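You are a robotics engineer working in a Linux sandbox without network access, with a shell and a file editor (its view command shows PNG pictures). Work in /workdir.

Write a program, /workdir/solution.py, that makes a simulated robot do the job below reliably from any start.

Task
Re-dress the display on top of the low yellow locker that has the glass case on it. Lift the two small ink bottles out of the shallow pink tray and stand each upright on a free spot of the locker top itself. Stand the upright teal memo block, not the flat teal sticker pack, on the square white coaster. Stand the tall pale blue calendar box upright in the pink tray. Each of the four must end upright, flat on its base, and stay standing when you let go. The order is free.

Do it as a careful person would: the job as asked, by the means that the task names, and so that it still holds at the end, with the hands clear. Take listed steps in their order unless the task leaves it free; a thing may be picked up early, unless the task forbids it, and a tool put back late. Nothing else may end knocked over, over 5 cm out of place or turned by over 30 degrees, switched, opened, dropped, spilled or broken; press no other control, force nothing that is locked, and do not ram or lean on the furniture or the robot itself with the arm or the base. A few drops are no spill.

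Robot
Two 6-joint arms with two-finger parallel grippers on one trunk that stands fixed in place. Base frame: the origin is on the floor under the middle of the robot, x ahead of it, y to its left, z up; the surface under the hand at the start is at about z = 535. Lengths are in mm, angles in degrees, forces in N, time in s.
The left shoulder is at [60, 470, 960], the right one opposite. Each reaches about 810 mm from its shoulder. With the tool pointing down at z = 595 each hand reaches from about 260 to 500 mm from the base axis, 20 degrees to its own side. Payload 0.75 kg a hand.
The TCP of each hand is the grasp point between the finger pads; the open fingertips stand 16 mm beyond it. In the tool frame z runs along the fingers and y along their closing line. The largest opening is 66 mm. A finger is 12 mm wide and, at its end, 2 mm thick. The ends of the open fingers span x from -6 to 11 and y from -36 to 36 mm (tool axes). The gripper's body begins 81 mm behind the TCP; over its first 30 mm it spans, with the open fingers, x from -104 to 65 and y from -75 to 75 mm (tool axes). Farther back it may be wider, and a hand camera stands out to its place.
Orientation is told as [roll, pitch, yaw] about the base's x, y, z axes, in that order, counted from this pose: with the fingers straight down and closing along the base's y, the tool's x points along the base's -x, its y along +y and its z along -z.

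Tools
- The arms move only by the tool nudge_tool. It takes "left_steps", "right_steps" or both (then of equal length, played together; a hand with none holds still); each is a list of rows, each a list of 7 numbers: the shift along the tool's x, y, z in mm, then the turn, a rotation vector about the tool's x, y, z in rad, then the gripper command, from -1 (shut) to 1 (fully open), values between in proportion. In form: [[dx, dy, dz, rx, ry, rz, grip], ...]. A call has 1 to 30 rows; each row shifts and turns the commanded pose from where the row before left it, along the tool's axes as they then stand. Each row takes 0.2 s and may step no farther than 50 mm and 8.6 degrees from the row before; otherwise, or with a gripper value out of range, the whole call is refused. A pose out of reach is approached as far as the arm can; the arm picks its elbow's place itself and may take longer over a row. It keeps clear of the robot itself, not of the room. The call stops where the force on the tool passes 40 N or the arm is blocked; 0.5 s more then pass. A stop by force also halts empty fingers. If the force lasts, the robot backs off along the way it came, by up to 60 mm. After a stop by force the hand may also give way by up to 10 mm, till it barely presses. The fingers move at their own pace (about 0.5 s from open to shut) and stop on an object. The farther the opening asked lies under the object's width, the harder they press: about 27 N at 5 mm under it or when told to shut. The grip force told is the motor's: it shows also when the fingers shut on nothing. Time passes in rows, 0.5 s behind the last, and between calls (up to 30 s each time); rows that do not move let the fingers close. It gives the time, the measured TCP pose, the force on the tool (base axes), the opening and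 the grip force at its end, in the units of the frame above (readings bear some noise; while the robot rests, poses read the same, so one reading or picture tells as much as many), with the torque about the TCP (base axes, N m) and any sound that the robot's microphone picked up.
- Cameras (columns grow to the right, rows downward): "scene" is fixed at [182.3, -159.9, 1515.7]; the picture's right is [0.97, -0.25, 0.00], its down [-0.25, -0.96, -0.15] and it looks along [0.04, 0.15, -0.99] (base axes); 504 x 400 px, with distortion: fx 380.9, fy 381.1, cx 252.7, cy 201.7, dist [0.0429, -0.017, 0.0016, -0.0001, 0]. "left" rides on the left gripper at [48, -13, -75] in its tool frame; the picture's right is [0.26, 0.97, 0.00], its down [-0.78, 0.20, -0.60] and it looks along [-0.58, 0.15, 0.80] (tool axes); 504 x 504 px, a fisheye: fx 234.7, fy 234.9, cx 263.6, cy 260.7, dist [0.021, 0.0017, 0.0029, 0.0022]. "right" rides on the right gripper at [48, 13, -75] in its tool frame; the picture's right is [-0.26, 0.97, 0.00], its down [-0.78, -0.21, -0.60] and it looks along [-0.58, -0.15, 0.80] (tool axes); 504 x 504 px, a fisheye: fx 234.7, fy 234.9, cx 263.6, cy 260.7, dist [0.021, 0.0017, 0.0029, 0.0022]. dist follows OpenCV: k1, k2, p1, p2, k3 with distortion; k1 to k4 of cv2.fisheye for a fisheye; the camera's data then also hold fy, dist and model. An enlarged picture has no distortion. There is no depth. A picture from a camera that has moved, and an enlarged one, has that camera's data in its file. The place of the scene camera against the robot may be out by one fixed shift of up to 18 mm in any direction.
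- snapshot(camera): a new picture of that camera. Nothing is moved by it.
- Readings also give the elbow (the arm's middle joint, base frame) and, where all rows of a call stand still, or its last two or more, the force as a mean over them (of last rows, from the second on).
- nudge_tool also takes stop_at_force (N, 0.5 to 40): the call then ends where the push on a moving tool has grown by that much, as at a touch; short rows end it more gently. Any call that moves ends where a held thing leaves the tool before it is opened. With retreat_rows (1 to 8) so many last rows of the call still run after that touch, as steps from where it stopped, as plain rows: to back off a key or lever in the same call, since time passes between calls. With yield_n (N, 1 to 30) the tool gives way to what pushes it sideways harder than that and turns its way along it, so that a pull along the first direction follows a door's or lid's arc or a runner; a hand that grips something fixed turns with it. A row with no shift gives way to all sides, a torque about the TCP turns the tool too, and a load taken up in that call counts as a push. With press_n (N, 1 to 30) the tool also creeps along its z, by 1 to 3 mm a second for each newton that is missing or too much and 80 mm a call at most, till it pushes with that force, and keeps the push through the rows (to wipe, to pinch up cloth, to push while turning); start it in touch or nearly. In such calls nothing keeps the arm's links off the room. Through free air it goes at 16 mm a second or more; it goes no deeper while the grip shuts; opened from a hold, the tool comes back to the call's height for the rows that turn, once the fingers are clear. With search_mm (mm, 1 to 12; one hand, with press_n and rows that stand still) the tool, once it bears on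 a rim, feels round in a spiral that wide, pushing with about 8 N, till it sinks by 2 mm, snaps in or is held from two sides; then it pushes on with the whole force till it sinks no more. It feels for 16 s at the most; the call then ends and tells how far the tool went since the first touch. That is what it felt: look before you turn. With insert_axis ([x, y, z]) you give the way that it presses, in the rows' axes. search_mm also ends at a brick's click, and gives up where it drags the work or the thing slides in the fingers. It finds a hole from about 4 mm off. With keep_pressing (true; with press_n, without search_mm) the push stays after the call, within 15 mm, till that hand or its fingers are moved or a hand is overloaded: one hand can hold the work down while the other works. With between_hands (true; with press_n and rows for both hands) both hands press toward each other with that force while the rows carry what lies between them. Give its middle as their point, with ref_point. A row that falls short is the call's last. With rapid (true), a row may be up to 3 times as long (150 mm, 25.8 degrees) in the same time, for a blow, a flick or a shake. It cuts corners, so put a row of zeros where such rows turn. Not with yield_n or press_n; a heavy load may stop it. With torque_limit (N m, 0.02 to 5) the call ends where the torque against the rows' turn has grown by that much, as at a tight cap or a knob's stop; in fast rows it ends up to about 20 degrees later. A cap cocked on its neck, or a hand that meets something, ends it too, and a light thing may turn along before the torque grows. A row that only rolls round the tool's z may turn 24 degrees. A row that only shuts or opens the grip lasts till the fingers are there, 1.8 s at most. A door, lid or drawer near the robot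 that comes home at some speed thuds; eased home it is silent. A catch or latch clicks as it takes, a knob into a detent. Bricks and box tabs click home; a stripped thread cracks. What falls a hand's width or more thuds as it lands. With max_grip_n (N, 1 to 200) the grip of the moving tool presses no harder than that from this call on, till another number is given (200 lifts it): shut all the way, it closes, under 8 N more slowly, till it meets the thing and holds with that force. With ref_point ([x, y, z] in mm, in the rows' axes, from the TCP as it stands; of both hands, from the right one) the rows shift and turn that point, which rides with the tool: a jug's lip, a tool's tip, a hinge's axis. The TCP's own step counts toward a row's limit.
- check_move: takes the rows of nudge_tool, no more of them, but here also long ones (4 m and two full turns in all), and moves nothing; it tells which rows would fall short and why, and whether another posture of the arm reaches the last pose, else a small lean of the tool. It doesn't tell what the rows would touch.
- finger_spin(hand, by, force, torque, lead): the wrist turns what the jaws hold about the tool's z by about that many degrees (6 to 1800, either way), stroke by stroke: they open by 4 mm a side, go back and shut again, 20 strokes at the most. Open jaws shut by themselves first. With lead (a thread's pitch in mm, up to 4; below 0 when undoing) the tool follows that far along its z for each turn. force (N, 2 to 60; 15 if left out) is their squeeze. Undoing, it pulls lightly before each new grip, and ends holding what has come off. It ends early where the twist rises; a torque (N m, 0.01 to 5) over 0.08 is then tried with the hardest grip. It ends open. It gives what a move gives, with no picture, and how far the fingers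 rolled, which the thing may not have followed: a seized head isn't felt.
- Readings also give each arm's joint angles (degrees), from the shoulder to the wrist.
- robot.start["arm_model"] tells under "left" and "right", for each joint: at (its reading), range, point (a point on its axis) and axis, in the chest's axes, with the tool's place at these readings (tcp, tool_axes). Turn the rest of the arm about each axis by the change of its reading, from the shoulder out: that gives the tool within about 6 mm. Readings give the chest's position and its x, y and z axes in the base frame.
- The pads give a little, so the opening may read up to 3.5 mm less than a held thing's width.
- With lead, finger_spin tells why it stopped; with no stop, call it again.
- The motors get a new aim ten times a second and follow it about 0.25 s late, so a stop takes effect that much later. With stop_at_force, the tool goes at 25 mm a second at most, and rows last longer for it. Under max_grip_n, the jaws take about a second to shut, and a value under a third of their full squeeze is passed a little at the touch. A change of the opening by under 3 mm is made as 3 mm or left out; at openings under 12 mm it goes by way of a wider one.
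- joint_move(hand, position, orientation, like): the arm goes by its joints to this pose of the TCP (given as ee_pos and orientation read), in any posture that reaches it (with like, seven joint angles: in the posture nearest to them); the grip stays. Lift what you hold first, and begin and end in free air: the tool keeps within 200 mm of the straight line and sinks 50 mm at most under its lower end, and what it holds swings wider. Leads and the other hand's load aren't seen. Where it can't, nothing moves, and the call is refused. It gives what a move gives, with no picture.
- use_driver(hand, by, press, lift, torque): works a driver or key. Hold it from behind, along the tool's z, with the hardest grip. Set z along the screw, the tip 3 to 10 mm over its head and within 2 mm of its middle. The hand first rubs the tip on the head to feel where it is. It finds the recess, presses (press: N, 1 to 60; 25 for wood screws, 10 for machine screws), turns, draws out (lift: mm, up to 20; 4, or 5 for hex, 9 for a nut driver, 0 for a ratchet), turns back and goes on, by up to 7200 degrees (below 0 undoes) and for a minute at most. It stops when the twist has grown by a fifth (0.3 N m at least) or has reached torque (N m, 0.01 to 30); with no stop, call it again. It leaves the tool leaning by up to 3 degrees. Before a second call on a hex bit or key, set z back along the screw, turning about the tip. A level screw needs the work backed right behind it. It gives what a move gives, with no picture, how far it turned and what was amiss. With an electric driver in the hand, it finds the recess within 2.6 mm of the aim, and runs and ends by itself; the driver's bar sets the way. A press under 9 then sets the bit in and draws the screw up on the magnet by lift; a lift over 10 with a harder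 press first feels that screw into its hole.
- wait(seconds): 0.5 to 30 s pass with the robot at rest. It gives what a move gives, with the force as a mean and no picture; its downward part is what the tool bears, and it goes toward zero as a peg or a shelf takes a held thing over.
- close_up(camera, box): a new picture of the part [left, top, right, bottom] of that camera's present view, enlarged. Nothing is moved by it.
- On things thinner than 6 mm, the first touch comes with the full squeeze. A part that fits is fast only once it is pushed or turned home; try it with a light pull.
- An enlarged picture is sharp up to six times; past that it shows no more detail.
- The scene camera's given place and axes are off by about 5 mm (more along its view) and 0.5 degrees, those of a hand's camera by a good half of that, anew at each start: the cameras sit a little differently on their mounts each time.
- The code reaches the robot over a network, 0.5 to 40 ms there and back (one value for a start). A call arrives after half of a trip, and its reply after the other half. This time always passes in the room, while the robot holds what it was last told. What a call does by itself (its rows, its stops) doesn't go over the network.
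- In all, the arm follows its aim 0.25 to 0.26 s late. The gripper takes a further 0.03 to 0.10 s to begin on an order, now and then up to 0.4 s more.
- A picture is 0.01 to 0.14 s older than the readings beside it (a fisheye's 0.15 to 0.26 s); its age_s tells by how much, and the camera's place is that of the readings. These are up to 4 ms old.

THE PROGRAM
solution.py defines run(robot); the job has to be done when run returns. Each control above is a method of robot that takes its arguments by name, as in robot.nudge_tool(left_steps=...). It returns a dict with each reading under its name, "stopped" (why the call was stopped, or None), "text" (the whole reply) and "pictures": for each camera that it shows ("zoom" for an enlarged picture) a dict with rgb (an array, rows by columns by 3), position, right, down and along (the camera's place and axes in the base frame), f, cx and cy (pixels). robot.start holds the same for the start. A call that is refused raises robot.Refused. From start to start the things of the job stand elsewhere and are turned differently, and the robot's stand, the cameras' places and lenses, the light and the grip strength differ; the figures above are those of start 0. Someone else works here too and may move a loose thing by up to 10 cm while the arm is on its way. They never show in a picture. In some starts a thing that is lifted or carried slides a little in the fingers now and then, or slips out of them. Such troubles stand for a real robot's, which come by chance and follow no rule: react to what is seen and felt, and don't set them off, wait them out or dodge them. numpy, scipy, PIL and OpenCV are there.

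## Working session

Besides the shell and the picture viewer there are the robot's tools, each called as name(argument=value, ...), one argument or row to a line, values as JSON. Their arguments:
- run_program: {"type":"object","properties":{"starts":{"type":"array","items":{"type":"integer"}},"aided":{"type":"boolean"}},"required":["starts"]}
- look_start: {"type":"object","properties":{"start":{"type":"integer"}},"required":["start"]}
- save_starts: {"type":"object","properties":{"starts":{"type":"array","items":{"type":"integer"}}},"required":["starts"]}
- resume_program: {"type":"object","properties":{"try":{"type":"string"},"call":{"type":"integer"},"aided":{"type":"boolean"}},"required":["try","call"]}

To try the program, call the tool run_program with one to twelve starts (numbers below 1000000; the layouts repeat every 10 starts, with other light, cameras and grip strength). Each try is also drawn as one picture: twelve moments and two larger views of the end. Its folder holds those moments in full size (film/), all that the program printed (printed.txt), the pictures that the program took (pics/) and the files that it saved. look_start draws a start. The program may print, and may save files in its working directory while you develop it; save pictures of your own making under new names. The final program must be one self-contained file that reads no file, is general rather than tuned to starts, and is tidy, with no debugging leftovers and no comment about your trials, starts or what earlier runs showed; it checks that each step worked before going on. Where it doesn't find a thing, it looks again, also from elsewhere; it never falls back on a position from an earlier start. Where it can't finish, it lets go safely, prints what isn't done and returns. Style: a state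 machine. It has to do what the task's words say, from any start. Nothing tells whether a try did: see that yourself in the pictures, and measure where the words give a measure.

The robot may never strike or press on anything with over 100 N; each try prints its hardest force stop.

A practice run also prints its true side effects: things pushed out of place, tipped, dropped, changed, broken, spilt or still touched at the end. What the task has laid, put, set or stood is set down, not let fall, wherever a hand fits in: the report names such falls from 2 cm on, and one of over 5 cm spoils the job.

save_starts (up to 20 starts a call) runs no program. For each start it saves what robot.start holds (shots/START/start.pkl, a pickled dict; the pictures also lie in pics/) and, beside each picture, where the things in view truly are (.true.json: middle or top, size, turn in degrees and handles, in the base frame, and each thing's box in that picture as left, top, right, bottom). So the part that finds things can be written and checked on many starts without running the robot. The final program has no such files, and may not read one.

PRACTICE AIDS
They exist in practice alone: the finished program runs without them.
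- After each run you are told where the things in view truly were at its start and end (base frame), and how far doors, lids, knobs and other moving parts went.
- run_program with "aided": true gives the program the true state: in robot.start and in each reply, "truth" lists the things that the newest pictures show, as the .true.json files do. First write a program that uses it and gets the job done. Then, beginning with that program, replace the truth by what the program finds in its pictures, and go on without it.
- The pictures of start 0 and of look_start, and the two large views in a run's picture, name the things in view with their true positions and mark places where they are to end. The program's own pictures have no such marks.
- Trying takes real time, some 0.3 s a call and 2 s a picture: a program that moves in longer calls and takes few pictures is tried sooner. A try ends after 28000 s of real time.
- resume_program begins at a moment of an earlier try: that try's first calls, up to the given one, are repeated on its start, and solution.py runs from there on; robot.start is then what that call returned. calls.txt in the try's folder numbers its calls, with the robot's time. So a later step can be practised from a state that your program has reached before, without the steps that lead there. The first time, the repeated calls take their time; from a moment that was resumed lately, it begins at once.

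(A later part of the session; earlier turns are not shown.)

View /workdir/view/l1.png

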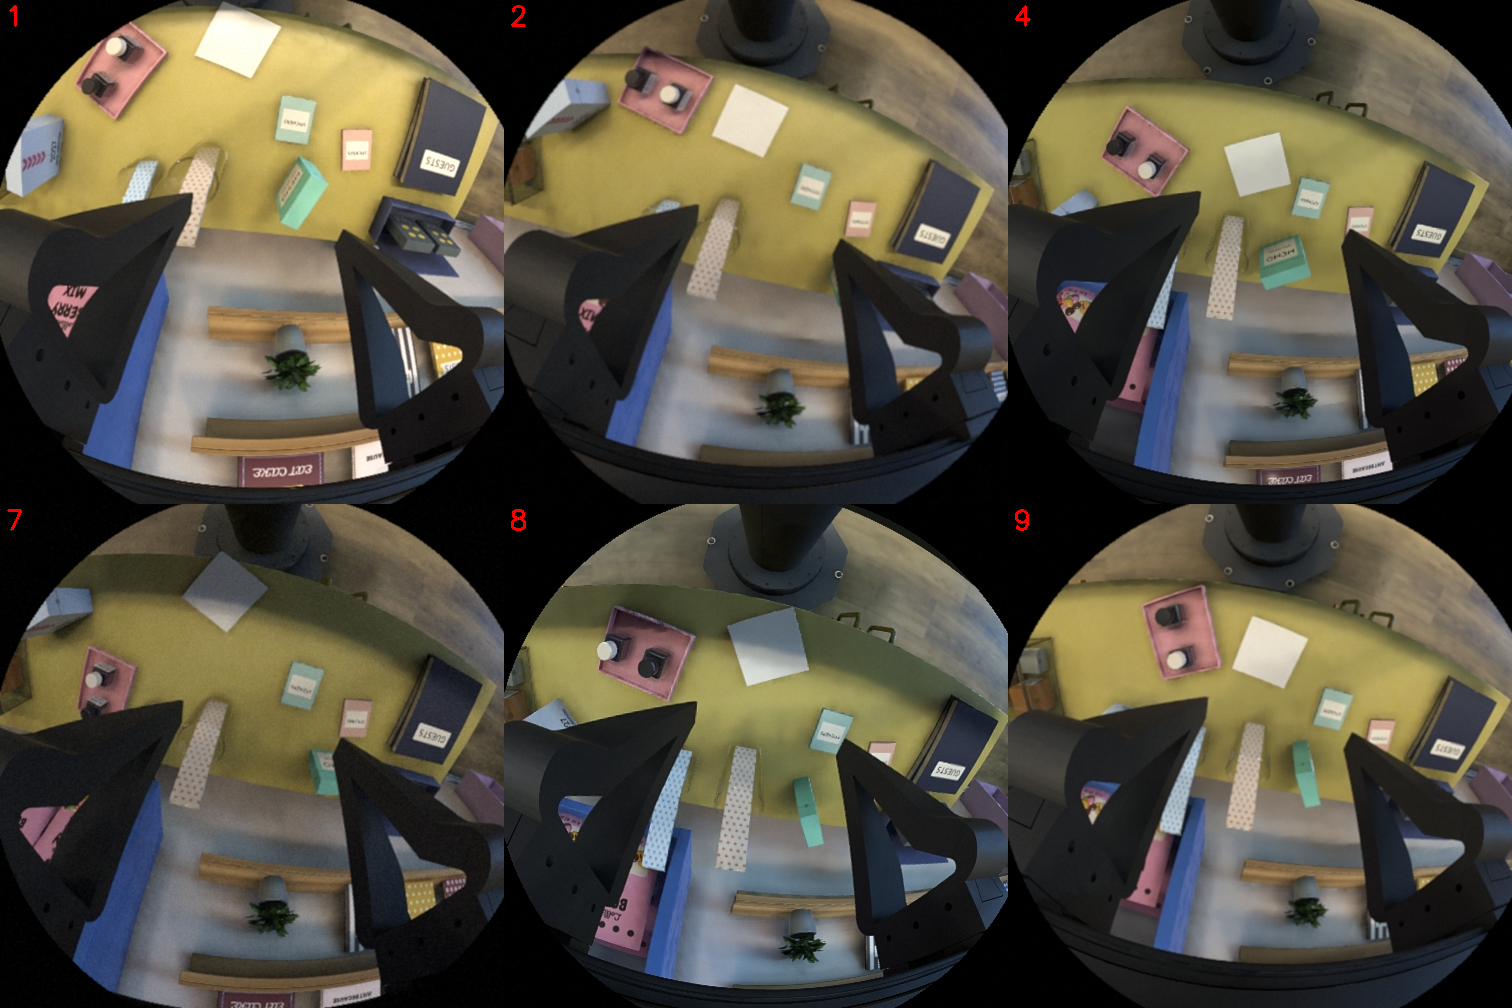

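View /workdir/view/r1.png

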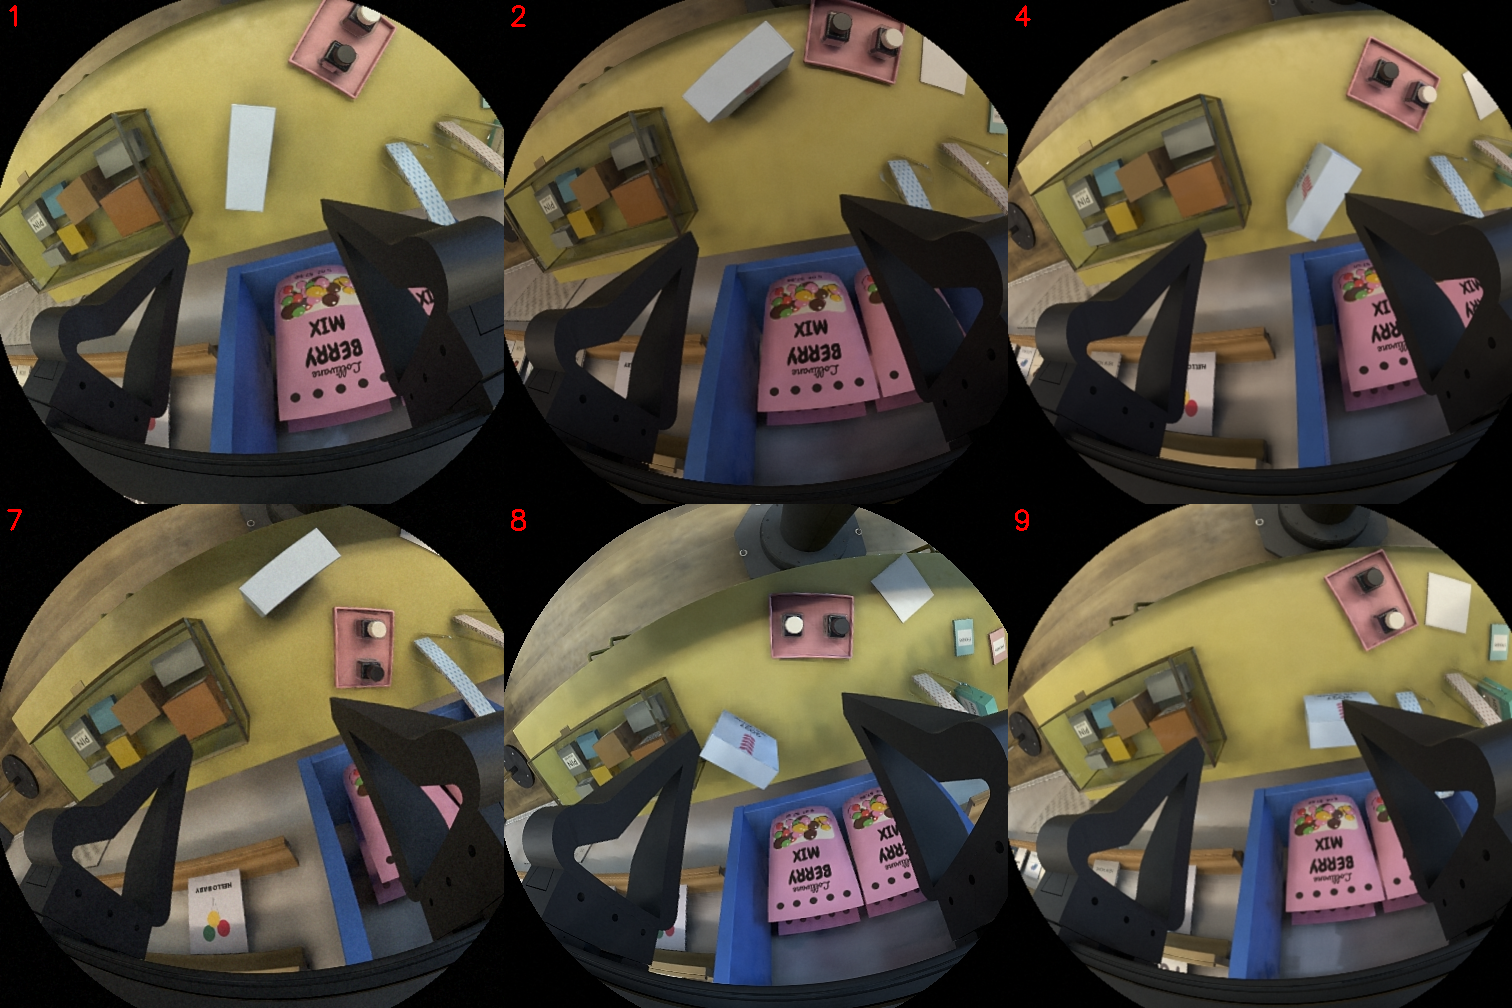

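```bash
cd /workdir; cat > dev/lib.py <<'E'
import json,pickle,numpy as np,cv2,glob,os
from scipy.spatial.transform import Rotation as Rot
def Rz(a):
    c,s=np.cos(a),np.sin(a); return np.array([[c,-s,0],[s,c,0],[0,0,1.]])
def camR(p):
    R=np.array([p['right'],p['down'],p['along']],float).T
    u,_,v=np.linalg.svd(R); return u@v
def proj(p,P,R=None,t=None):
    R=camR(p) if R is None else R; t=np.array(p['position']) if t is None else t
    q=(np.asarray(P,float)-t)@R
    m=p.get('model'); fy=p.get('fy',p['f'])
    if m=='fisheye':
        r=np.hypot(q[...,0],q[...,1])+1e-12; th=np.arctan2(r,q[...,2]); k=p['dist']
        d=th*(1+k[0]*th**2+k[1]*th**4+k[2]*th**6+k[3]*th**8)
        x,y=q[...,0]/r*d,q[...,1]/r*d
    else:
        x,y=q[...,0]/q[...,2],q[...,1]/q[...,2]
        if m=='radial':
            k1,k2,p1,p2,k3=p['dist']; r2=x*x+y*y; g=1+k1*r2+k2*r2**2+k3*r2**3
            x,y=x*g+2*p1*x*y+p2*(r2+2*x*x),y*g+p1*(r2+2*y*y)+2*p2*x*y
    return np.stack([x*p['f']+p['cx'],y*fy+p['cy']],-1)
def boxedges(c,s,yaw):
    V=np.array([[i,j,k] for i in(-.5,.5) for j in(-.5,.5) for k in(-.5,.5)])*s
    V=V@Rz(np.radians(yaw)).T+c
    return [(V[a],V[b]) for a in range(8) for b in range(a) if bin(a^b).count('1')==1]
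def truth(s):
    th={}
    for c in ['scene','left','right']:
        for t in json.load(open(f'/workdir/shots/{s}/pics/000_{c}.true.json'))['things']:
            th[(t['name'],tuple(t.get('centre',t.get('top'))))]=t
    return list(th.values())
def load(s): return pickle.load(open(f'/workdir/shots/{s}/start.pkl','rb'))
def overlay(p,things,k=2,R=None,t=None):
    im=cv2.resize(np.ascontiguousarray(p['rgb'][:,:,::-1]),None,fx=k,fy=k,interpolation=cv2.INTER_CUBIC)
    for th in things:
        if 'top' in th: E=boxedges(np.array(th['top']),np.array(th['size']+[0]),th['yaw'])
        elif th['tilt']>20: continue
        else: E=boxedges(np.array(th['centre']),np.array(th['size']),th['yaw'])
        for a,b in E:
            uv=(proj(p,np.linspace(a,b,40),R,t)+.5)*k-.5
            if np.abs(uv).max()<1e4: cv2.polylines(im,[np.int32(uv*16)],False,(0,0,255),1,cv2.LINE_AA,4)
    return im
E
cat > dev/ov.py <<'E'
import sys; sys.path.insert(0,'dev')
from lib import *
ims=[]
for s in (4,8):
    st=load(s); ims.append(np.hstack([overlay(st['pictures'][c],truth(s),2)[:640] for c in('left','right')]))
cv2.imwrite('view/o.png',np.vstack(ims))
E
python3 dev/ov.py
```

```text
(no output)
```

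View /workdir/view/o.png

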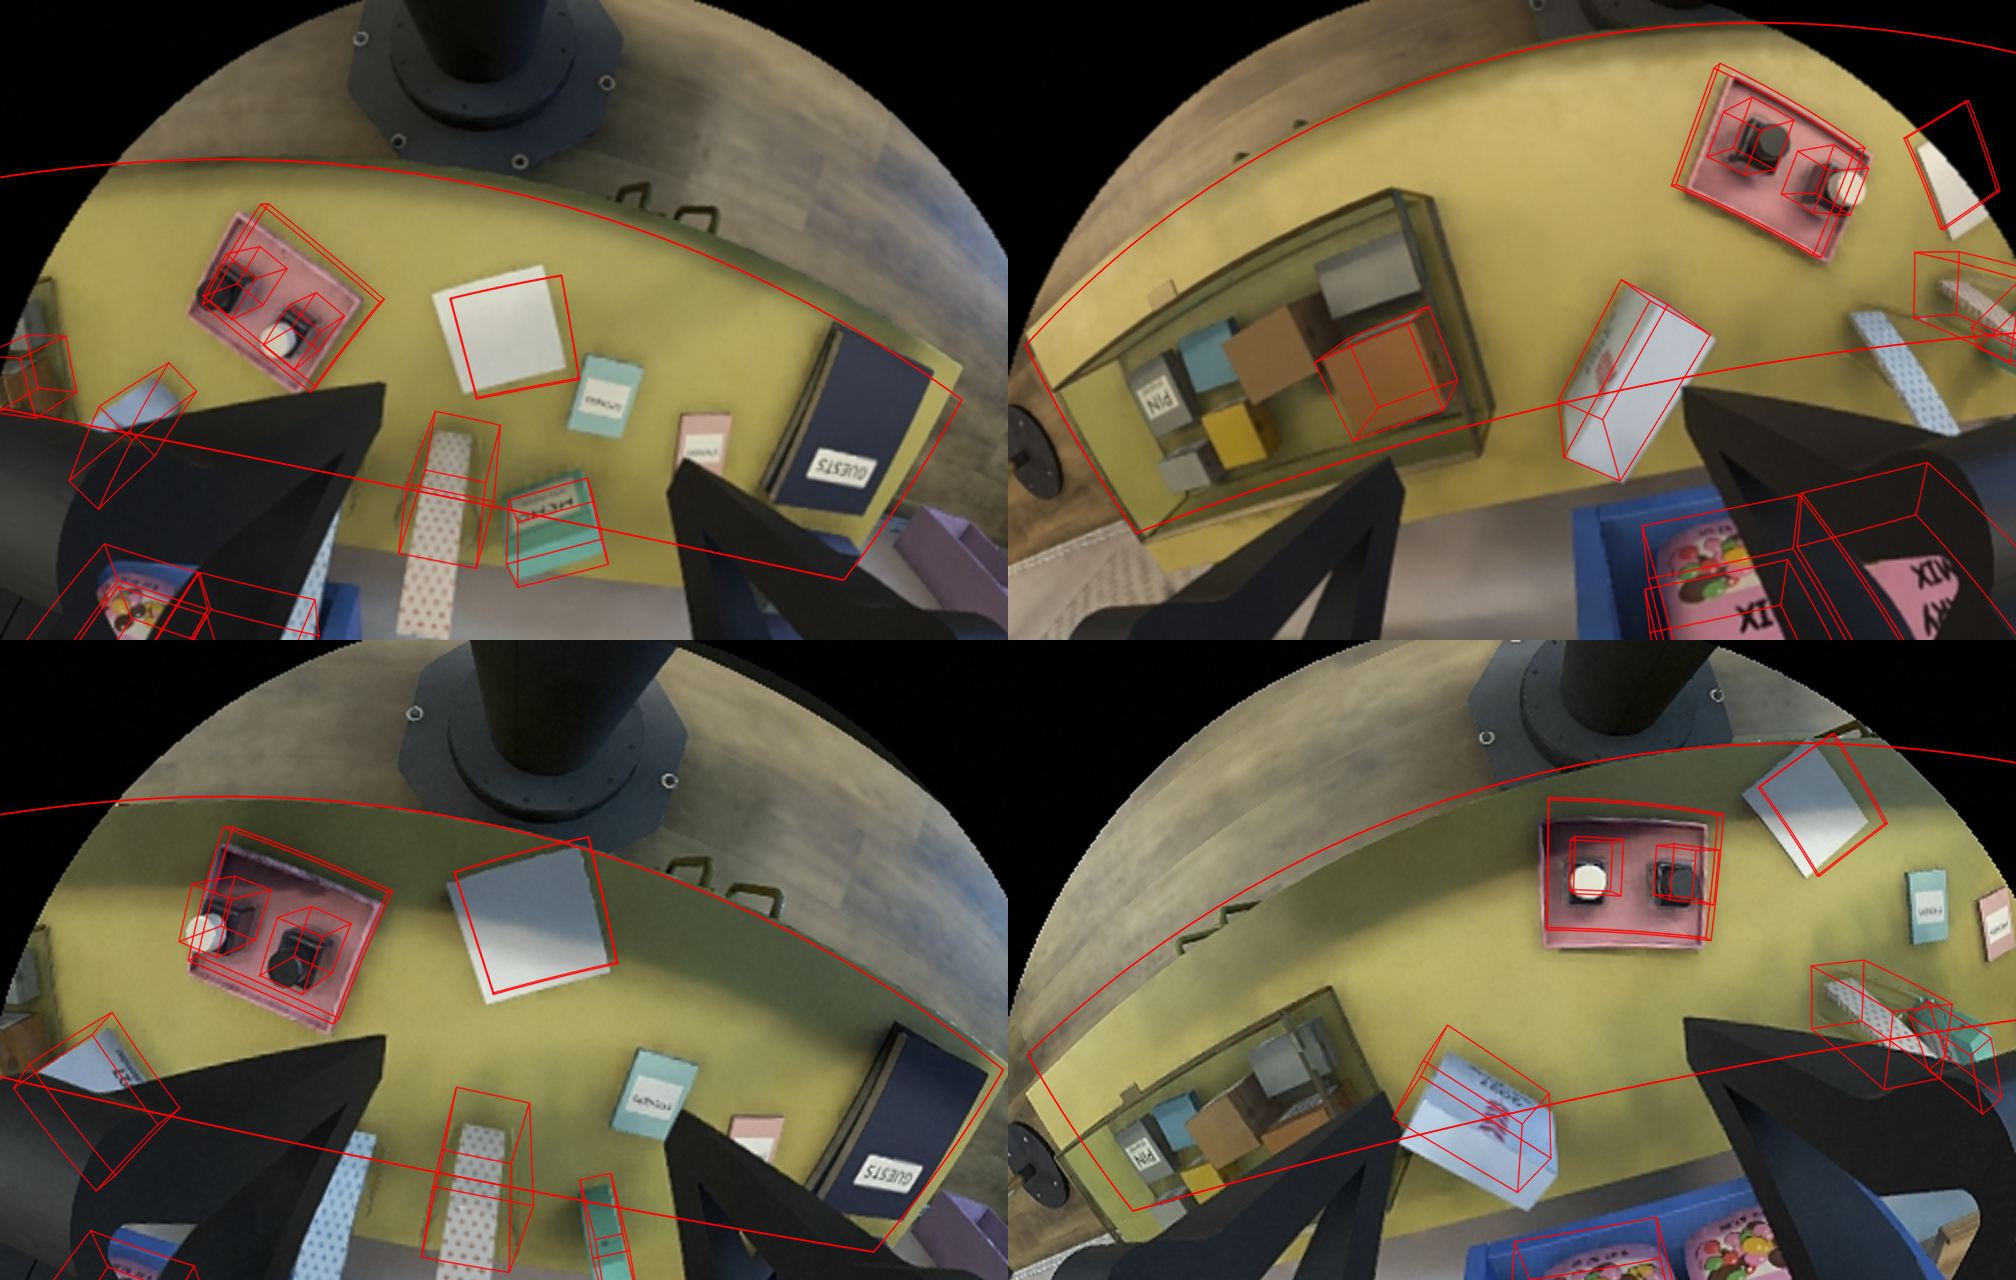

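```bash
cd /workdir; cat > solution.py <<'E'
import numpy as np, pickle, time
from scipy.spatial.transform import Rotation as Rot
R0=np.diag([-1.,1,-1])
LOG=[]
def ori(o): return Rot.from_euler('xyz',o,degrees=True).as_matrix()@R0
def pose(r,h): return np.array(r[h+'_ee_pos'],float),ori(r[h+'_orientation'])
def rows(p0,R0_,p1,R1,g,step=25,rs=6):
    rv=Rot.from_matrix(R0_.T@R1).as_rotvec()
    n=int(max(1,np.ceil(np.linalg.norm(p1-p0)/step),np.ceil(np.degrees(np.linalg.norm(rv))/rs)))
    out=[];R=R0_
    for i in range(n):
        out.append([*(R.T@(p1-p0)/n),*(rv/n),g]); R=R@Rot.from_rotvec(rv/n).as_matrix()
    return [[float(x) for x in r] for r in out]
def show(tag,r,h):
    print(tag,r['time'],r[h+'_ee_pos'],r[h+'_orientation'],r[h+'_ft_force'],r[h+'_joint angles'],r['stopped'],list(r.get('pictures',{})))
def run(robot):
    r=robot.start
    print(type(r),r.keys()); print(dir(robot))
    h='right'
    p,R=pose(r,h)
    show('start',r,h)
    for i in range(3):
        t=time.time()
        r=robot.nudge_tool(right_steps=[[0,0,0,0,0,0,1]]); show('zero',r,h); print(time.time()-t)
    print(r['text']); print(r.keys())
    for tgt,yaw in (([366,-156,780],0),([366,-156,700],0),([366,-156,780],0),([366,-156,700],0)):
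        p,R=pose(r,h)
        R1=ori([0,0,yaw])
        r=robot.nudge_tool(right_steps=rows(p,R,np.array(tgt,float),R1,1)); show('move %s'%tgt,r,h); LOG.append(dict(r))
        r=robot.wait(seconds=1); show('wait',r,h)
    for d in (1,1,1,1,-1,-1,-1,-1,3,3,-3,-3):
        r=robot.nudge_tool(right_steps=[[0,d,0,0,0,0,1]]); show('dy %s'%d,r,h)
    for d in (2,2,2,-2,-2,-2,-2):
        r=robot.nudge_tool(right_steps=[[0,0,d,0,0,0,1]]); show('dz %s'%d,r,h)
    z=robot.close_up(camera='right',box=[130,30,380,280]); print(z['text']); LOG.append(dict(z))
    print({k:v for k,v in z['pictures']['zoom'].items() if k!='rgb'},z['pictures']['zoom']['rgb'].shape)
    z=robot.close_up(camera='scene',box=[280,300,380,380]); print(z['text']); LOG.append(dict(z))
    print({k:v for k,v in z['pictures']['zoom'].items() if k!='rgb'},z['pictures']['zoom']['rgb'].shape)
    z=robot.close_up(camera='left',box=[60,120,180,240]); LOG.append(dict(z))
    z=robot.snapshot(camera='scene'); print(z['text'],z.keys())
    c=robot.check_move(right_steps=[[-300,0,0,0,0,0,1],[0,0,0,0,0,3,1]]); print(c)
    pickle.dump(LOG,open('log.pkl','wb'))
E
```

```text
(no output)
```

run_program(
  starts=[0],
  aided=true,
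)

```text
start 0: the program ran to its end; ended at 27 s after 35 calls; force stops 0; side effects: none; picture: runs/002_start0/film.png
truly, at the start (base frame, mm): ink bottle middle [375.0, -190.0, 567.0], turned -166.0 degrees; near locker top top [370.0, -190.0, 535.0], turned -90.0 degrees; ink bottle middle [357.0, -122.0, 567.0], turned -166.0 degrees; memo block middle [470.0, 173.0, 585.0], turned 67.0 degrees; coaster middle [270.0, 66.0, 537.0], turned -160.0 degrees; boxed desk calendar middle [297.0, -354.0, 590.0], turned 4.0 degrees; nib drying tray middle [366.0, -156.0, 542.0], turned -76.0 degrees; wooden bookmark middle [470.0, 35.0, 640.0], turned -90.0 degrees; wooden bookmark middle [473.0, 35.0, 640.0], turned -90.0 degrees; wooden bookmark middle [476.0, 35.0, 640.0], turned -90.0 degrees; candy pouch middle [605.0, -262.0, 750.0], turned -91.0 degrees; display glass middle [460.0, 35.0, 600.0], turned 0.0 degrees; sticker pack middle [383.0, 166.0, 539.0], turned -90.0 degrees; wooden bookmark middle [519.0, -74.0, 633.0], turned -90.0 degrees; candy pouch middle [604.0, -134.0, 750.0], turned -89.0 degrees; wooden bookmark middle [521.0, -74.0, 632.0], turned -90.0 degrees
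truly, at the end (base frame, mm): ink bottle middle [375.0, -190.0, 567.0], turned -166.0 degrees; near locker top top [370.0, -190.0, 535.0], turned -90.0 degrees; ink bottle middle [357.0, -122.0, 567.0], turned -166.0 degrees; memo block middle [470.0, 173.0, 585.0], turned 67.0 degrees; coaster middle [270.0, 66.0, 537.0], turned -160.0 degrees; boxed desk calendar middle [297.0, -354.0, 590.0], turned 4.0 degrees; nib drying tray middle [366.0, -156.0, 542.0], turned -76.0 degrees; wooden bookmark middle [519.0, -74.0, 633.0], turned -90.0 degrees; wooden bookmark middle [521.0, -74.0, 632.0], turned -90.0 degrees; wooden bookmark middle [524.0, -74.0, 633.0], turned -90.0 degrees; display glass middle [490.0, -74.0, 573.0], turned 0.0 degrees; wooden bookmark middle [470.0, 35.0, 640.0], turned -90.0 degrees; wooden bookmark middle [473.0, 35.0, 640.0], turned -90.0 degrees; wooden bookmark middle [476.0, 35.0, 640.0], turned -90.0 degrees; candy pouch middle [604.0, -134.0, 750.0], turned -89.0 degrees; display glass middle [460.0, 35.0, 600.0], turned 0.0 degrees
re reaches the last pose from here)', 'right hand would fall short': 'row 1, 2 (row 1: joint 2 at its end (1 is at the shoulder); short by 107.0 mm and 0.0 degrees; no clear posture reaches the last pose from here)', 'truth': [{'name': 'ink bottle', 'centre': [375.0, -190.0, 567.0], 'size': [42.0, 34.0, 56.0], 'yaw': -166.0, 'tilt': 0, 'foot_top_z': [539.0, 595.0]}, {'name': 'near locker top', 'top': [370.0, -190.0, 535.0], 'size': [1560.0, 300.0], 'yaw': -90.0}, {'name': 'ink bottle', 'centre': [357.0, -122.0, 567.0], 'size': [42.0, 34.0, 56.0], 'yaw': -166.0, 'tilt': 0, 'foot_top_z': [539.0, 595.0]}, {'name': 'memo block', 'centre': [470.0, 173.0, 585.0], 'size': [85.0, 30.0, 100.0], 'yaw': 67.0, 'tilt':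 0, 'foot_top_z': [535.0, 635.0]}, {'name': 'coaster', 'centre': [270.0, 66.0, 537.0], 'size': [95.0, 95.0, 4.0], 'yaw': -160.0, 'tilt': 0, 'foot_top_z': [535.0, 539.0]}, {'name': 'boxed desk calendar', 'centre': [297.0, -354.0, 590.0], 'size': [120.0, 45.0, 110.0], 'yaw': 4.0, 'tilt': 0, 'foot_top_z': [535.0, 645.0]}, {'name': 'nib drying tray', 'centre': [366.0, -156.0, 542.0], 'size': [140.0, 110.0, 14.0], 'yaw': -76.0, 'tilt': 0, 'foot_top_z': [535.0, 549.0]}, {'name': 'wooden bookmark', 'centre': [519.0, -74.0, 633.0], 'size': [36.0, 200.0, 2.0], 'yaw': -90.0, 'tilt': 62, 'foot_top_z': [544.0, 721.0]}, {'name': 'wooden bookmark', 'centre': [521.0, -74.0, 632.0], 'size': [36.0, 200.0, 2.0], 'yaw': -90.0, 'tilt': 62, 'foot_top_z': [544.0, 721.0]}, {'name': 'wooden bookmark', 'centre': [524.0, -74.0, 633.0], 'size': [36.0, 200.0, 2.0], 'yaw': -90.0, 'tilt': 62, 'foot_top_z': [544.0, 721.0]}, {'name': 'display glass', 'centre': [490.0, -74.0, 573.0], 'size': [66.0, 63.0, 75.0], 'yaw': 0.0, 'tilt': 0, 'foot_top_z': [535.0, 610.0]}, {'name': 'wooden bookmark', 'centre': [470.0, 35.0, 640.0], 'size': [36.0, 200.0, 2.0], 'yaw': -90.0, 'tilt': 75, 'foot_top_z': [543.0, 737.0]}, {'name': 'wooden bookmark', 'centre': [473.0, 35.0, 640.0], 'size': [36.0, 200.0, 2.0], 'yaw': -90.0, 'tilt': 75, 'foot_top_z': [543.0, 737.0]}, {'name': 'wooden bookmark', 'centre': [476.0, 35.0, 640.0], 'size': [36.0, 200.0, 2.0], 'yaw': -90.0, 'tilt': 75, 'foot_top_z': [543.0, 737.0]}, {'name': 'candy pouch', 'centre': [604.0, -134.0, 750.0], 'size': [125.0, 54.0, 180.0], 'yaw': -89.0, 'tilt': 0, 'foot_top_z': [660.0, 840.0]}, {'name': 'display glass', 'centre': [460.0, 35.0, 600.0], 'size': [66.0, 63.0, 130.0], 'yaw': 0.0, 'tilt': 0, 'foot_top_z': [535.0, 665.0]}], 'pictures': {}}
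```

```bash
cd /workdir; ls runs/002_start0 runs/002_start0/pics | head -60; cut -c1-900 runs/002_start0/printed.txt
```

```text
runs/002_start0:
calls.txt
film
film.png
log.pkl
pics
printed.txt
solution.py

runs/002_start0/pics:
000_left.json
000_left.png
000_right.json
000_right.png
000_scene.json
000_scene.png
035_zoom.json
035_zoom.png
036_zoom.json
036_zoom.png
037_zoom.json
037_zoom.png
038_scene.json
038_scene.png
<class 'dict'> dict_keys(['stopped', 'text', 'time', 'left_ee_pos', 'left_orientation', 'left_ft_force', 'left_wrist_torque', 'left_gripper_width', 'left_grip_force', 'left_joint angles', 'left_elbow', 'right_ee_pos', 'right_orientation', 'right_ft_force', 'right_wrist_torque', 'right_gripper_width', 'right_grip_force', 'right_joint angles', 'right_elbow', 'chest position', 'chest axes', 'truth', 'pictures', 'arm_model'])
['Refused', '__class__', '__delattr__', '__dict__', '__dir__', '__doc__', '__eq__', '__firstlineno__', '__format__', '__ge__', '__getattr__', '__getattribute__', '__getstate__', '__gt__', '__hash__', '__init__', '__init_subclass__', '__le__', '__lt__', '__module__', '__ne__', '__new__', '__reduce__', '__reduce_ex__', '__repr__', '__setattr__', '__sizeof__', '__static_attributes__', '__str__', '__subclasshook__', '__weakref__', '_answer', '_n', 'start']
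start 0.0 [371.4, -307.8, 806.3] [-0.3, 0.7, 0.2] [-0.1, 0.1, -1.1] [27.5, 18.2, 0.0, 119.1, 0.1, 43.5, 27.1] None ['scene', 'right', 'left']
zero 0.7 [371.3, -307.9, 806.4] [-0.3, 0.7, 0.3] [1.9, 1.3, 1.8] [27.5, 18.2, 0.0, 119.1, 0.1, 43.6, 27.1] None []
0.8907608985900879
zero 1.4 [371.7, -307.7, 806.3] [-0.3, 0.6, 0.3] [2.8, 2.0, 1.5] [27.5, 18.2, 0.0, 119.1, 0.1, 43.5, 27.1] None []
0.7838475704193115
zero 2.1 [371.7, -307.7, 806.3] [-0.3, 0.6, 0.3] [2.1, 2.0, 1.1] [27.5, 18.2, 0.0, 119.1, 0.1, 43.4, 27.1] None []
0.8146007061004639
time: 2.1
left_ee_pos: [286.0, 36.4, 785.2]
left_orientation: [1.0, 0.5, -0.1]
left_ft_force: [-0.9, 1.3, 0.1]
left_mean force: [-0.66, 1.4, -0.19]
left_wrist_torque: [-0.1, -0.01, 0.06]
left_gripper_width: 66.0
left_grip_force: 0.1
left_joint angles: [62.5, 40.8, 0.0, 82.1, 0.0, 58.2, 62.3]
left_elbow: [172.0, 256.0, 1148.1]
right_ee_pos: [371.7, -307.7, 806.3]
right_orientation: [-0.3, 0.6, 0.3]
right_ft_force: [2.1, 2.0, 1.1]
right_mean force: [2.0, 1.83, 1.29]
right_wrist_torque: [-0.17, 0.22, 0.02]
right_gripper_width: 66.0
right_grip_force: 0.0
right_joint angles: [27.5, 18.2, 0.0, 119.1, 0.1, 43.4, 27.1]
right_elbow: [193.0, -401.0, 1225.9]
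right joints allow a turn about the tool's z of: [140.0, -200.0]
chest position: [0.1, 0.0, 960.0]
chest axes: [[1.0, 0.0, 0.0], [0.0, 1.0, 0.0], [0.0, 0.0, 1.0]]
dict_keys(['stopped', 'text', 'time', 'left_ee_pos', 'left_orientation', 'left_ft_force', 'left_mean force', 'left_wrist_torque', 'left_gripper_width', 'left_grip_force', 'left_joint angles', 'left_elbow', 'right_ee_pos', 'right_orientation', 'right_ft_force', 'right_mean force', 'right_wrist_torque', 'right_gripper_width', 'right_grip_force', 'right_joint angles', 'right_elbow', "right joints allow a turn about the tool's z of", 'chest position', 'chest axes', 'truth', 'pictures'])
move [366, -156, 780] 4.0 [365.2, -160.4, 784.0] [-0.2, -0.1, -0.3] [-10.5, -12.3, 5.1] [45.5, 32.2, 0.0, 99.3, -0.3, 48.6, 46.0] None []
wait 5.5 [365.6, -159.2, 784.1] [-0.2, -0.3, -0.3] [-9.9, -10.4, 4.7] [45.6, 32.2, 0.0, 99.1, -0.4, 48.6, 46.2] None []
move [366, -156, 700] 6.9 [365.0, -157.0, 699.9] [-0.1, 0.2, 0.1] [-9.8, -10.7, 7.0] [45.7, 44.0, 0.0, 97.5, 0.2, 38.8, 45.4] None []
wait 8.4 [365.4, -156.5, 698.9] [0.0, 0.2, 0.1] [-8.6, -8.8, 6.5] [45.7, 44.2, 0.0, 97.4, 0.2, 38.6, 45.4] None []
move [366, -156, 780] 9.7 [365.1, -156.5, 765.5] [-0.9, 0.9, 0.2] [8.6, 9.2, -9.6] [45.8, 35.5, 0.0, 97.5, 0.1, 48.3, 45.4] None []
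wait 11.2 [365.1, -156.7, 766.1] [-0.9, 0.8, 0.2] [9.2, 9.4, -10.1] [45.8, 35.4, 0.0, 97.6, 0.0, 48.3, 45.6] None []
move [366, -156, 700] 12.3 [370.0, -151.2, 716.9] [0.9, -1.1, 0.0] [-4.2, -4.5, 6.1] [45.8, 41.8, 0.0, 97.6, -0.2, 39.3, 46.0] None []
wait 13.8 [370.5, -150.8, 716.2] [1.1, -1.3, -0.1] [-2.5, -3.5, 6.1] [45.9, 41.8, 0.0, 97.6, -0.2, 38.9, 46.0] None []
dy 1 14.5 [369.9, -151.3, 714.7] [1.0, -1.1, 0.0] [-8.5, -9.3, 6.8] [45.9, 42.1, 0.0, 97.6, -0.2, 38.9, 46.0] None []
dy 1 15.2 [369.9, -151.1, 714.7] [1.0, -1.1, 0.0] [-7.2, -7.9, 6.4] [45.9, 42.1, 0.0, 97.5, -0.2, 38.9, 46.0] None []
dy 1 15.9 [369.5, -150.0, 714.2] [1.0, -1.1, 0.1] [-10.7, -12.5, 6.6] [46.0, 42.1, 0.0, 97.4, -0.2, 38.9, 46.0] None []
dy 1 16.6 [369.6, -149.2, 714.0] [1.0, -1.2, 0.1] [-10.4, -12.3, 6.6] [46.1, 42.3, 0.0, 97.2, -0.2, 39.0, 46.1] None []
dy -1 17.3 [369.7, -149.1, 714.1] [1.0, -1.2, 0.1] [-7.8, -7.3, 5.8] [46.1, 42.3, 0.0, 97.2, -0.2, 39.0, 46.1] None []
dy -1 18.0 [369.7, -149.0, 714.0] [1.0, -1.2, 0.1] [-4.0, -4.1, 4.7] [46.1, 42.3, 0.0, 97.2, -0.2, 39.0, 46.1] None []
dy -1 18.7 [369.7, -149.0, 714.0] [1.0, -1.2, 0.1] [0.7, 0.9, 4.2] [46.1, 42.3, 0.0, 97.2, -0.2, 39.0, 46.1] None []
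dy -1 19.4 [370.0, -148.8, 713.9] [1.1, -1.3, 0.1] [4.7, 4.8, 2.9] [46.1, 42.3, 0.0, 97.2, -0.2, 38.8, 46.1] None []
dy 3 20.1 [370.0, -148.9, 713.7] [1.1, -1.2, 0.1] [-4.8, -6.4, 5.0] [46.1, 42.3, 0.0, 97.2, -0.2, 38.8, 46.1] None []
dy 3 20.8 [369.5, -147.6, 713.4] [1.0, -1.2, 0.1] [-11.6, -13.7, 5.8] [46.2, 42.5, 0.0, 97.0, -0.2, 39.1, 46.2] None []
dy -3 21.5 [369.6, -147.4, 713.4] [1.0, -1.2, 0.1] [-4.9, -5.4, 4.5] [46.2, 42.5, 0.0, 96.9, -0.2, 39.1, 46.2] None []
dy -3 22.2 [370.3, -149.2, 713.3] [1.0, -1.2, 0.1] [5.1, 7.2, 2.6] [46.0, 42.5, 0.0, 97.0, -0.2, 39.0, 46.0] None []
dz 2 22.9 [371.3, -148.9, 713.0] [1.2, -1.3, 0.0] [3.5, 4.2, 3.5] [45.9, 42.5, 0.0, 97.1, -0.2, 38.7, 46.0] None []
dz 2 23.7 [372.1, -149.0, 712.5] [1.3, -1.5, 0.0] [0.4, 2.5, 4.6] [45.9, 42.5, 0.0, 97.1, -0.2, 38.4, 45.9] None []
dz 2 24.4 [371.9, -149.2, 710.5] [1.3, -1.5, 0.0] [0.2, 1.7, 5.6] [45.9, 42.8, 0.0, 97.1, -0.2, 38.1, 45.9] None []
dz -2 25.1 [371.8, -149.4, 710.0] [1.3, -1.5, 0.0] [1.6, 1.6, 2.9] [45.9, 42.9, 0.0, 97.2, -0.2, 38.1, 45.9] None []
dz -2 25.8 [371.4, -149.7, 709.7] [1.2, -1.4, 0.0] [4.5, 4.6, -0.9] [45.9, 42.9, 0.0, 97.2, -0.1, 38.1, 45.9] None []
dz -2 26.5 [370.4, -150.8, 709.6] [1.0, -1.1, 0.0] [3.7, 4.5, -2.2] [45.9, 42.9, 0.0, 97.2, -0.1, 38.4, 45.9] None []
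dz -2 27.2 [369.6, -151.5, 709.2] [0.8, -0.9, 0.0] [6.8, 7.0, -4.7] [45.9, 42.9, 0.0, 97.3, -0.1, 38.7, 45.9] None []
1.20 times; it has an f, cx and cy of its own
{'position': array([ 320.6, -140.4,  784.3]), 'right': array([0.2558, 0.9666, 0.0163]), 'down': array([ 0.7669, -0.2131,  0.6054]), 'along': array([ 0.5886, -0.1423, -0.7958]), 'f': 282.5, 'cx': 274.4, 'cy': 475.7, 'age_s': 0.228} (504, 504, 3)
5.01 times; it has an f, cx and cy of its own
{'position': array([ 182.3, -159.9, 1515.7]), 'right': array([ 0.9683, -0.2497,  0.    ]), 'down': array([-0.2468, -0.9569, -0.1533]), 'along': array([ 0.0383,  0.1485, -0.9882]), 'f': 1907.9, 'cx': -132.2, 'cy': -487.8, 'age_s': 0.087} (396, 504, 3)
taken dict_keys(['stopped', 'text', 'taken', 'truth', 'pictures'])
{'stopped': None, 'text': 'right hand would fall short: row 1, 2 (row 1: joint 2 at its end (1 is at the shoulder); short by 107.0 mm and 0.0 degrees; no clear posture reaches the last pose from here)', 'right hand would fall short': 'row 1, 2 (row 1: joint 2 at its end (1 is at the shoulder); short by 107.0 mm and 0.0 degrees; no clear posture reaches the last pose from here)', 'truth': [{'name': 'ink bottle', 'centre': [375.0, -190.0, 567.0], 'size': [42.0, 34.0, 56.0], 'yaw': -166.0, 'tilt': 0, 'foot_top_z': [539.0, 595.0]}, {'name': 'near locker top', 'top': [370.0, -190.0, 535.0], 'size': [1560.0, 300.0], 'yaw': -90.0}, {'name': 'ink bottle', 'centre': [357.0, -122.0, 567.0], 'size': [42.0, 34.0, 56.0], 'yaw': -166.0, 'tilt': 0, 'foot_top_z': [539.0, 595.0]}, {'name': 'memo block', 'centre': [470.0, 173.0, 585.0], 'size': [85.0, 30.0, 100.0], 'yaw': 67.0, 'tilt': 0, 'foot_top_z': [5
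```

View /workdir/runs/002_start0/film.png

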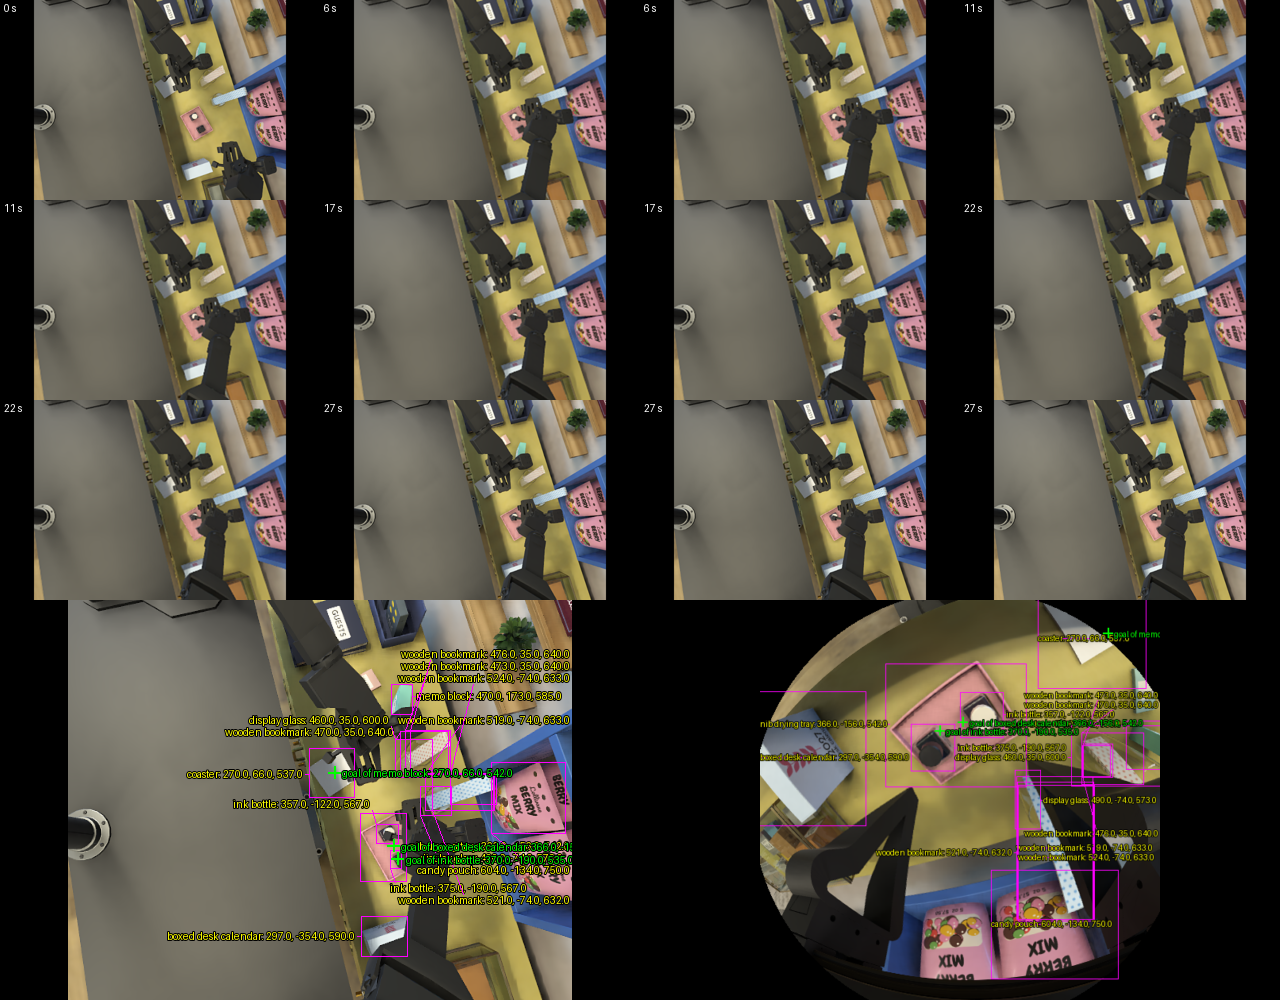

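```bash
cd /workdir; python3 -c "
import cv2,numpy as np
a=[cv2.imread(f'runs/002_start0/pics/{n}_zoom.png') for n in ('035','036','037')]
a=[cv2.copyMakeBorder(i,0,504-i.shape[0],0,0,0) for i in a]
cv2.imwrite('view/o.png',np.hstack(a))"; cat runs/002_start0/calls.txt | cut -c1-200 | tail -8; cat runs/002_start0/pics/037_zoom.json; ls runs/002_start0/film
```

```text
28 25.8 s nudge_tool
29 26.5 s nudge_tool
30 27.2 s nudge_tool
31 27.2 s close_up
32 27.2 s close_up
33 27.2 s close_up
34 27.2 s snapshot
35 27.2 s check_move
{"position": [239.1, 23.1, 859.6], "right": [-0.2527, 0.9674, 0.0202], "down": [0.7819, 0.1919, 0.5931], "along": [0.5699, 0.1656, -0.8048], "f": 515.1, "cx": 695.5, "cy": 515.7, "age_s": 0.204}00_0s.png
01_6s.png
02_6s.png
03_11s.png
04_11s.png
05_17s.png
06_17s.png
07_22s.png
08_22s.png
09_27s.png
10_27s.png
11_27s.png
```

View /workdir/view/o.png

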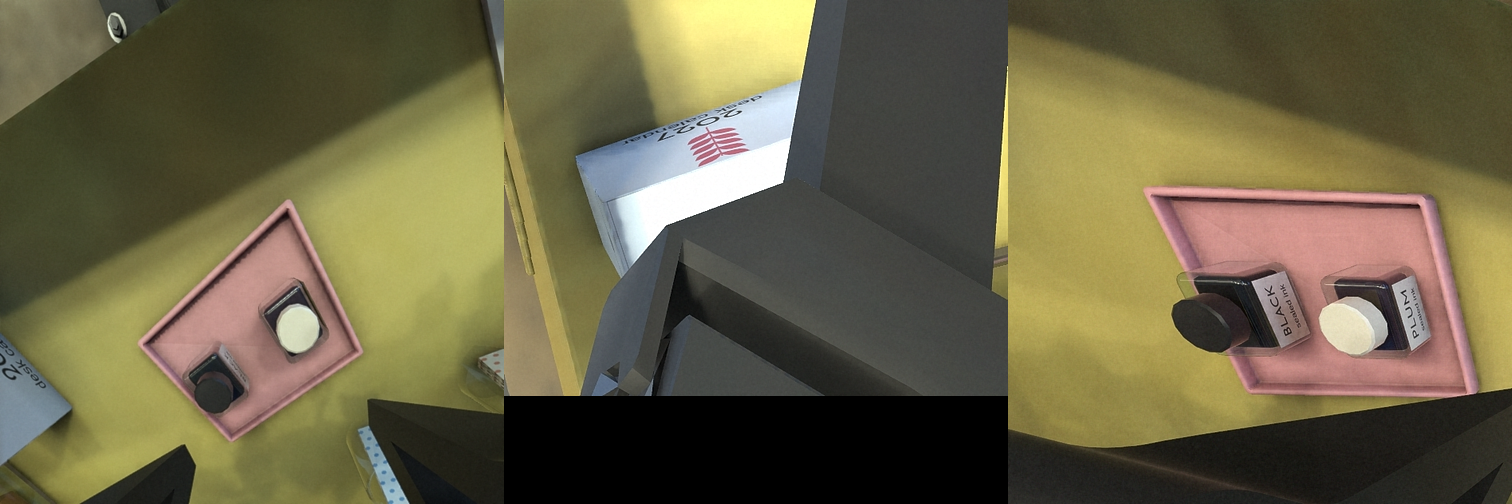

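save_starts(
  starts=[20,21,22,23,24,25,26,27,28,29,30,31,32,33,34,35,36,37,38,39],
)

```text
shots/20: start.pkl, pics/000_scene.true.json, pics/000_right.true.json, pics/000_left.true.json
shots/21: start.pkl, pics/000_scene.true.json, pics/000_right.true.json, pics/000_left.true.json
shots/22: start.pkl, pics/000_scene.true.json, pics/000_right.true.json, pics/000_left.true.json
shots/23: start.pkl, pics/000_scene.true.json, pics/000_right.true.json, pics/000_left.true.json
shots/24: start.pkl, pics/000_scene.true.json, pics/000_right.true.json, pics/000_left.true.json
shots/25: start.pkl, pics/000_scene.true.json, pics/000_right.true.json, pics/000_left.true.json
shots/26: start.pkl, pics/000_scene.true.json, pics/000_right.true.json, pics/000_left.true.json
shots/27: start.pkl, pics/000_scene.true.json, pics/000_right.true.json, pics/000_left.true.json
shots/28: start.pkl, pics/000_scene.true.json, pics/000_right.true.json, pics/000_left.true.json
shots/29: start.pkl, pics/000_scene.true.json, pics/000_right.true.json, pics/000_left.true.json
shots/30: start.pkl, pics/000_scene.true.json, pics/000_right.true.json, pics/000_left.true.json
shots/31: start.pkl, pics/000_scene.true.json, pics/000_right.true.json, pics/000_left.true.json
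shots/32: start.pkl, pics/000_scene.true.json, pics/000_right.true.json, pics/000_left.true.json
shots/33: start.pkl, pics/000_scene.true.json, pics/000_right.true.json, pics/000_left.true.json
shots/34: start.pkl, pics/000_scene.true.json, pics/000_right.true.json, pics/000_left.true.json
shots/35: start.pkl, pics/000_scene.true.json, pics/000_right.true.json, pics/000_left.true.json
shots/36: start.pkl, pics/000_scene.true.json, pics/000_right.true.json, pics/000_left.true.json
shots/37: start.pkl, pics/000_scene.true.json, pics/000_right.true.json, pics/000_left.true.json
shots/38: start.pkl, pics/000_scene.true.json, pics/000_right.true.json, pics/000_left.true.json
shots/39: start.pkl, pics/000_scene.true.json, pics/000_right.true.json, pics/000_left.true.json
```

save_starts(
  starts=[40,41,42,43,44,45,46,47,48,49,50,51,52,53,54,55,56,57,58,59],
)

```text
shots/40: start.pkl, pics/000_scene.true.json, pics/000_right.true.json, pics/000_left.true.json
shots/41: start.pkl, pics/000_scene.true.json, pics/000_right.true.json, pics/000_left.true.json
shots/42: start.pkl, pics/000_scene.true.json, pics/000_right.true.json, pics/000_left.true.json
shots/43: start.pkl, pics/000_scene.true.json, pics/000_right.true.json, pics/000_left.true.json
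shots/44: start.pkl, pics/000_scene.true.json, pics/000_right.true.json, pics/000_left.true.json
shots/45: start.pkl, pics/000_scene.true.json, pics/000_right.true.json, pics/000_left.true.json
shots/46: start.pkl, pics/000_scene.true.json, pics/000_right.true.json, pics/000_left.true.json
shots/47: start.pkl, pics/000_scene.true.json, pics/000_right.true.json, pics/000_left.true.json
shots/48: start.pkl, pics/000_scene.true.json, pics/000_right.true.json, pics/000_left.true.json
shots/49: start.pkl, pics/000_scene.true.json, pics/000_right.true.json, pics/000_left.true.json
shots/50: start.pkl, pics/000_scene.true.json, pics/000_right.true.json, pics/000_left.true.json
shots/51: start.pkl, pics/000_scene.true.json, pics/000_right.true.json, pics/000_left.true.json
shots/52: start.pkl, pics/000_scene.true.json, pics/000_right.true.json, pics/000_left.true.json
shots/53: start.pkl, pics/000_scene.true.json, pics/000_right.true.json, pics/000_left.true.json
shots/54: start.pkl, pics/000_scene.true.json, pics/000_right.true.json, pics/000_left.true.json
shots/55: start.pkl, pics/000_scene.true.json, pics/000_right.true.json, pics/000_left.true.json
shots/56: start.pkl, pics/000_scene.true.json, pics/000_right.true.json, pics/000_left.true.json
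shots/57: start.pkl, pics/000_scene.true.json, pics/000_right.true.json, pics/000_left.true.json
shots/58: start.pkl, pics/000_scene.true.json, pics/000_right.true.json, pics/000_left.true.json
shots/59: start.pkl, pics/000_scene.true.json, pics/000_right.true.json, pics/000_left.true.json
```

```bash
cd /workdir; cat > dev/col.py <<'E'
import sys; sys.path.insert(0,'dev')
from lib import *
# merged truth per layout
T={}
for s in range(60):
    for t in truth(s): T.setdefault(s%10,{})[(t['name'],tuple(t.get('centre',t.get('top'))))]=t
json.dump({k:list(v.values()) for k,v in T.items()},open('dev/layouts.json','w'))
print(sorted({(t['name'],tuple(np.array(t['centre'])-[*[u for u in v.values() if 'top' in u][0]['top'][:2],0]),tuple(t['size'])) for v in T.values() for t in v.values() if 'centre' in t and t['name'] not in('ink bottle','memo block','coaster','boxed desk calendar','nib drying tray')}).__repr__().replace('np.float64','').replace('.0',''))
rows=[]
for s in range(60):
    st=load(s); row=[]
    p=st['pictures']['scene']
    print(s,p['position'],round(p['f']),end=' | ') if s<60 else 0
print()
ims=[]
for s in range(20,60):
    st=load(s); p=st['pictures']['scene']
    xs,ys=np.meshgrid(np.arange(660,200,-2.5),np.arange(480,-480,-2.5),indexing='ij')
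    uv=proj(p,np.stack([xs,ys,xs*0+535],-1)).astype(np.float32)
    im=cv2.remap(np.ascontiguousarray(p['rgb'][:,:,::-1]),uv[...,0],uv[...,1],cv2.INTER_LINEAR)
    cv2.putText(im,str(s),(5,20),0,0.6,(0,0,255),2); ims.append(im)
cv2.imwrite('view/o.png',np.vstack([np.hstack(ims[i:i+5]) for i in range(0,40,5)]))
E
python3 dev/col.py
```

```text
Traceback (most recent call last):
  File "/workdir/dev/col.py", line 8, in <module>
    print(sorted({(t['name'],tuple(np.array(t['centre'])-[*[u for u in v.values() if 'top' in u][0]['top'][:2],0]),tuple(t['size'])) for v in T.values() for t in v.values() if 'centre' in t and t['name'] not in('ink bottle','memo block','coaster','boxed desk calendar','nib drying tray')}).__repr__().replace('np.float64','').replace('.0',''))
                                                                                                                         ~^^^^^^^^
KeyError: 'size'
```

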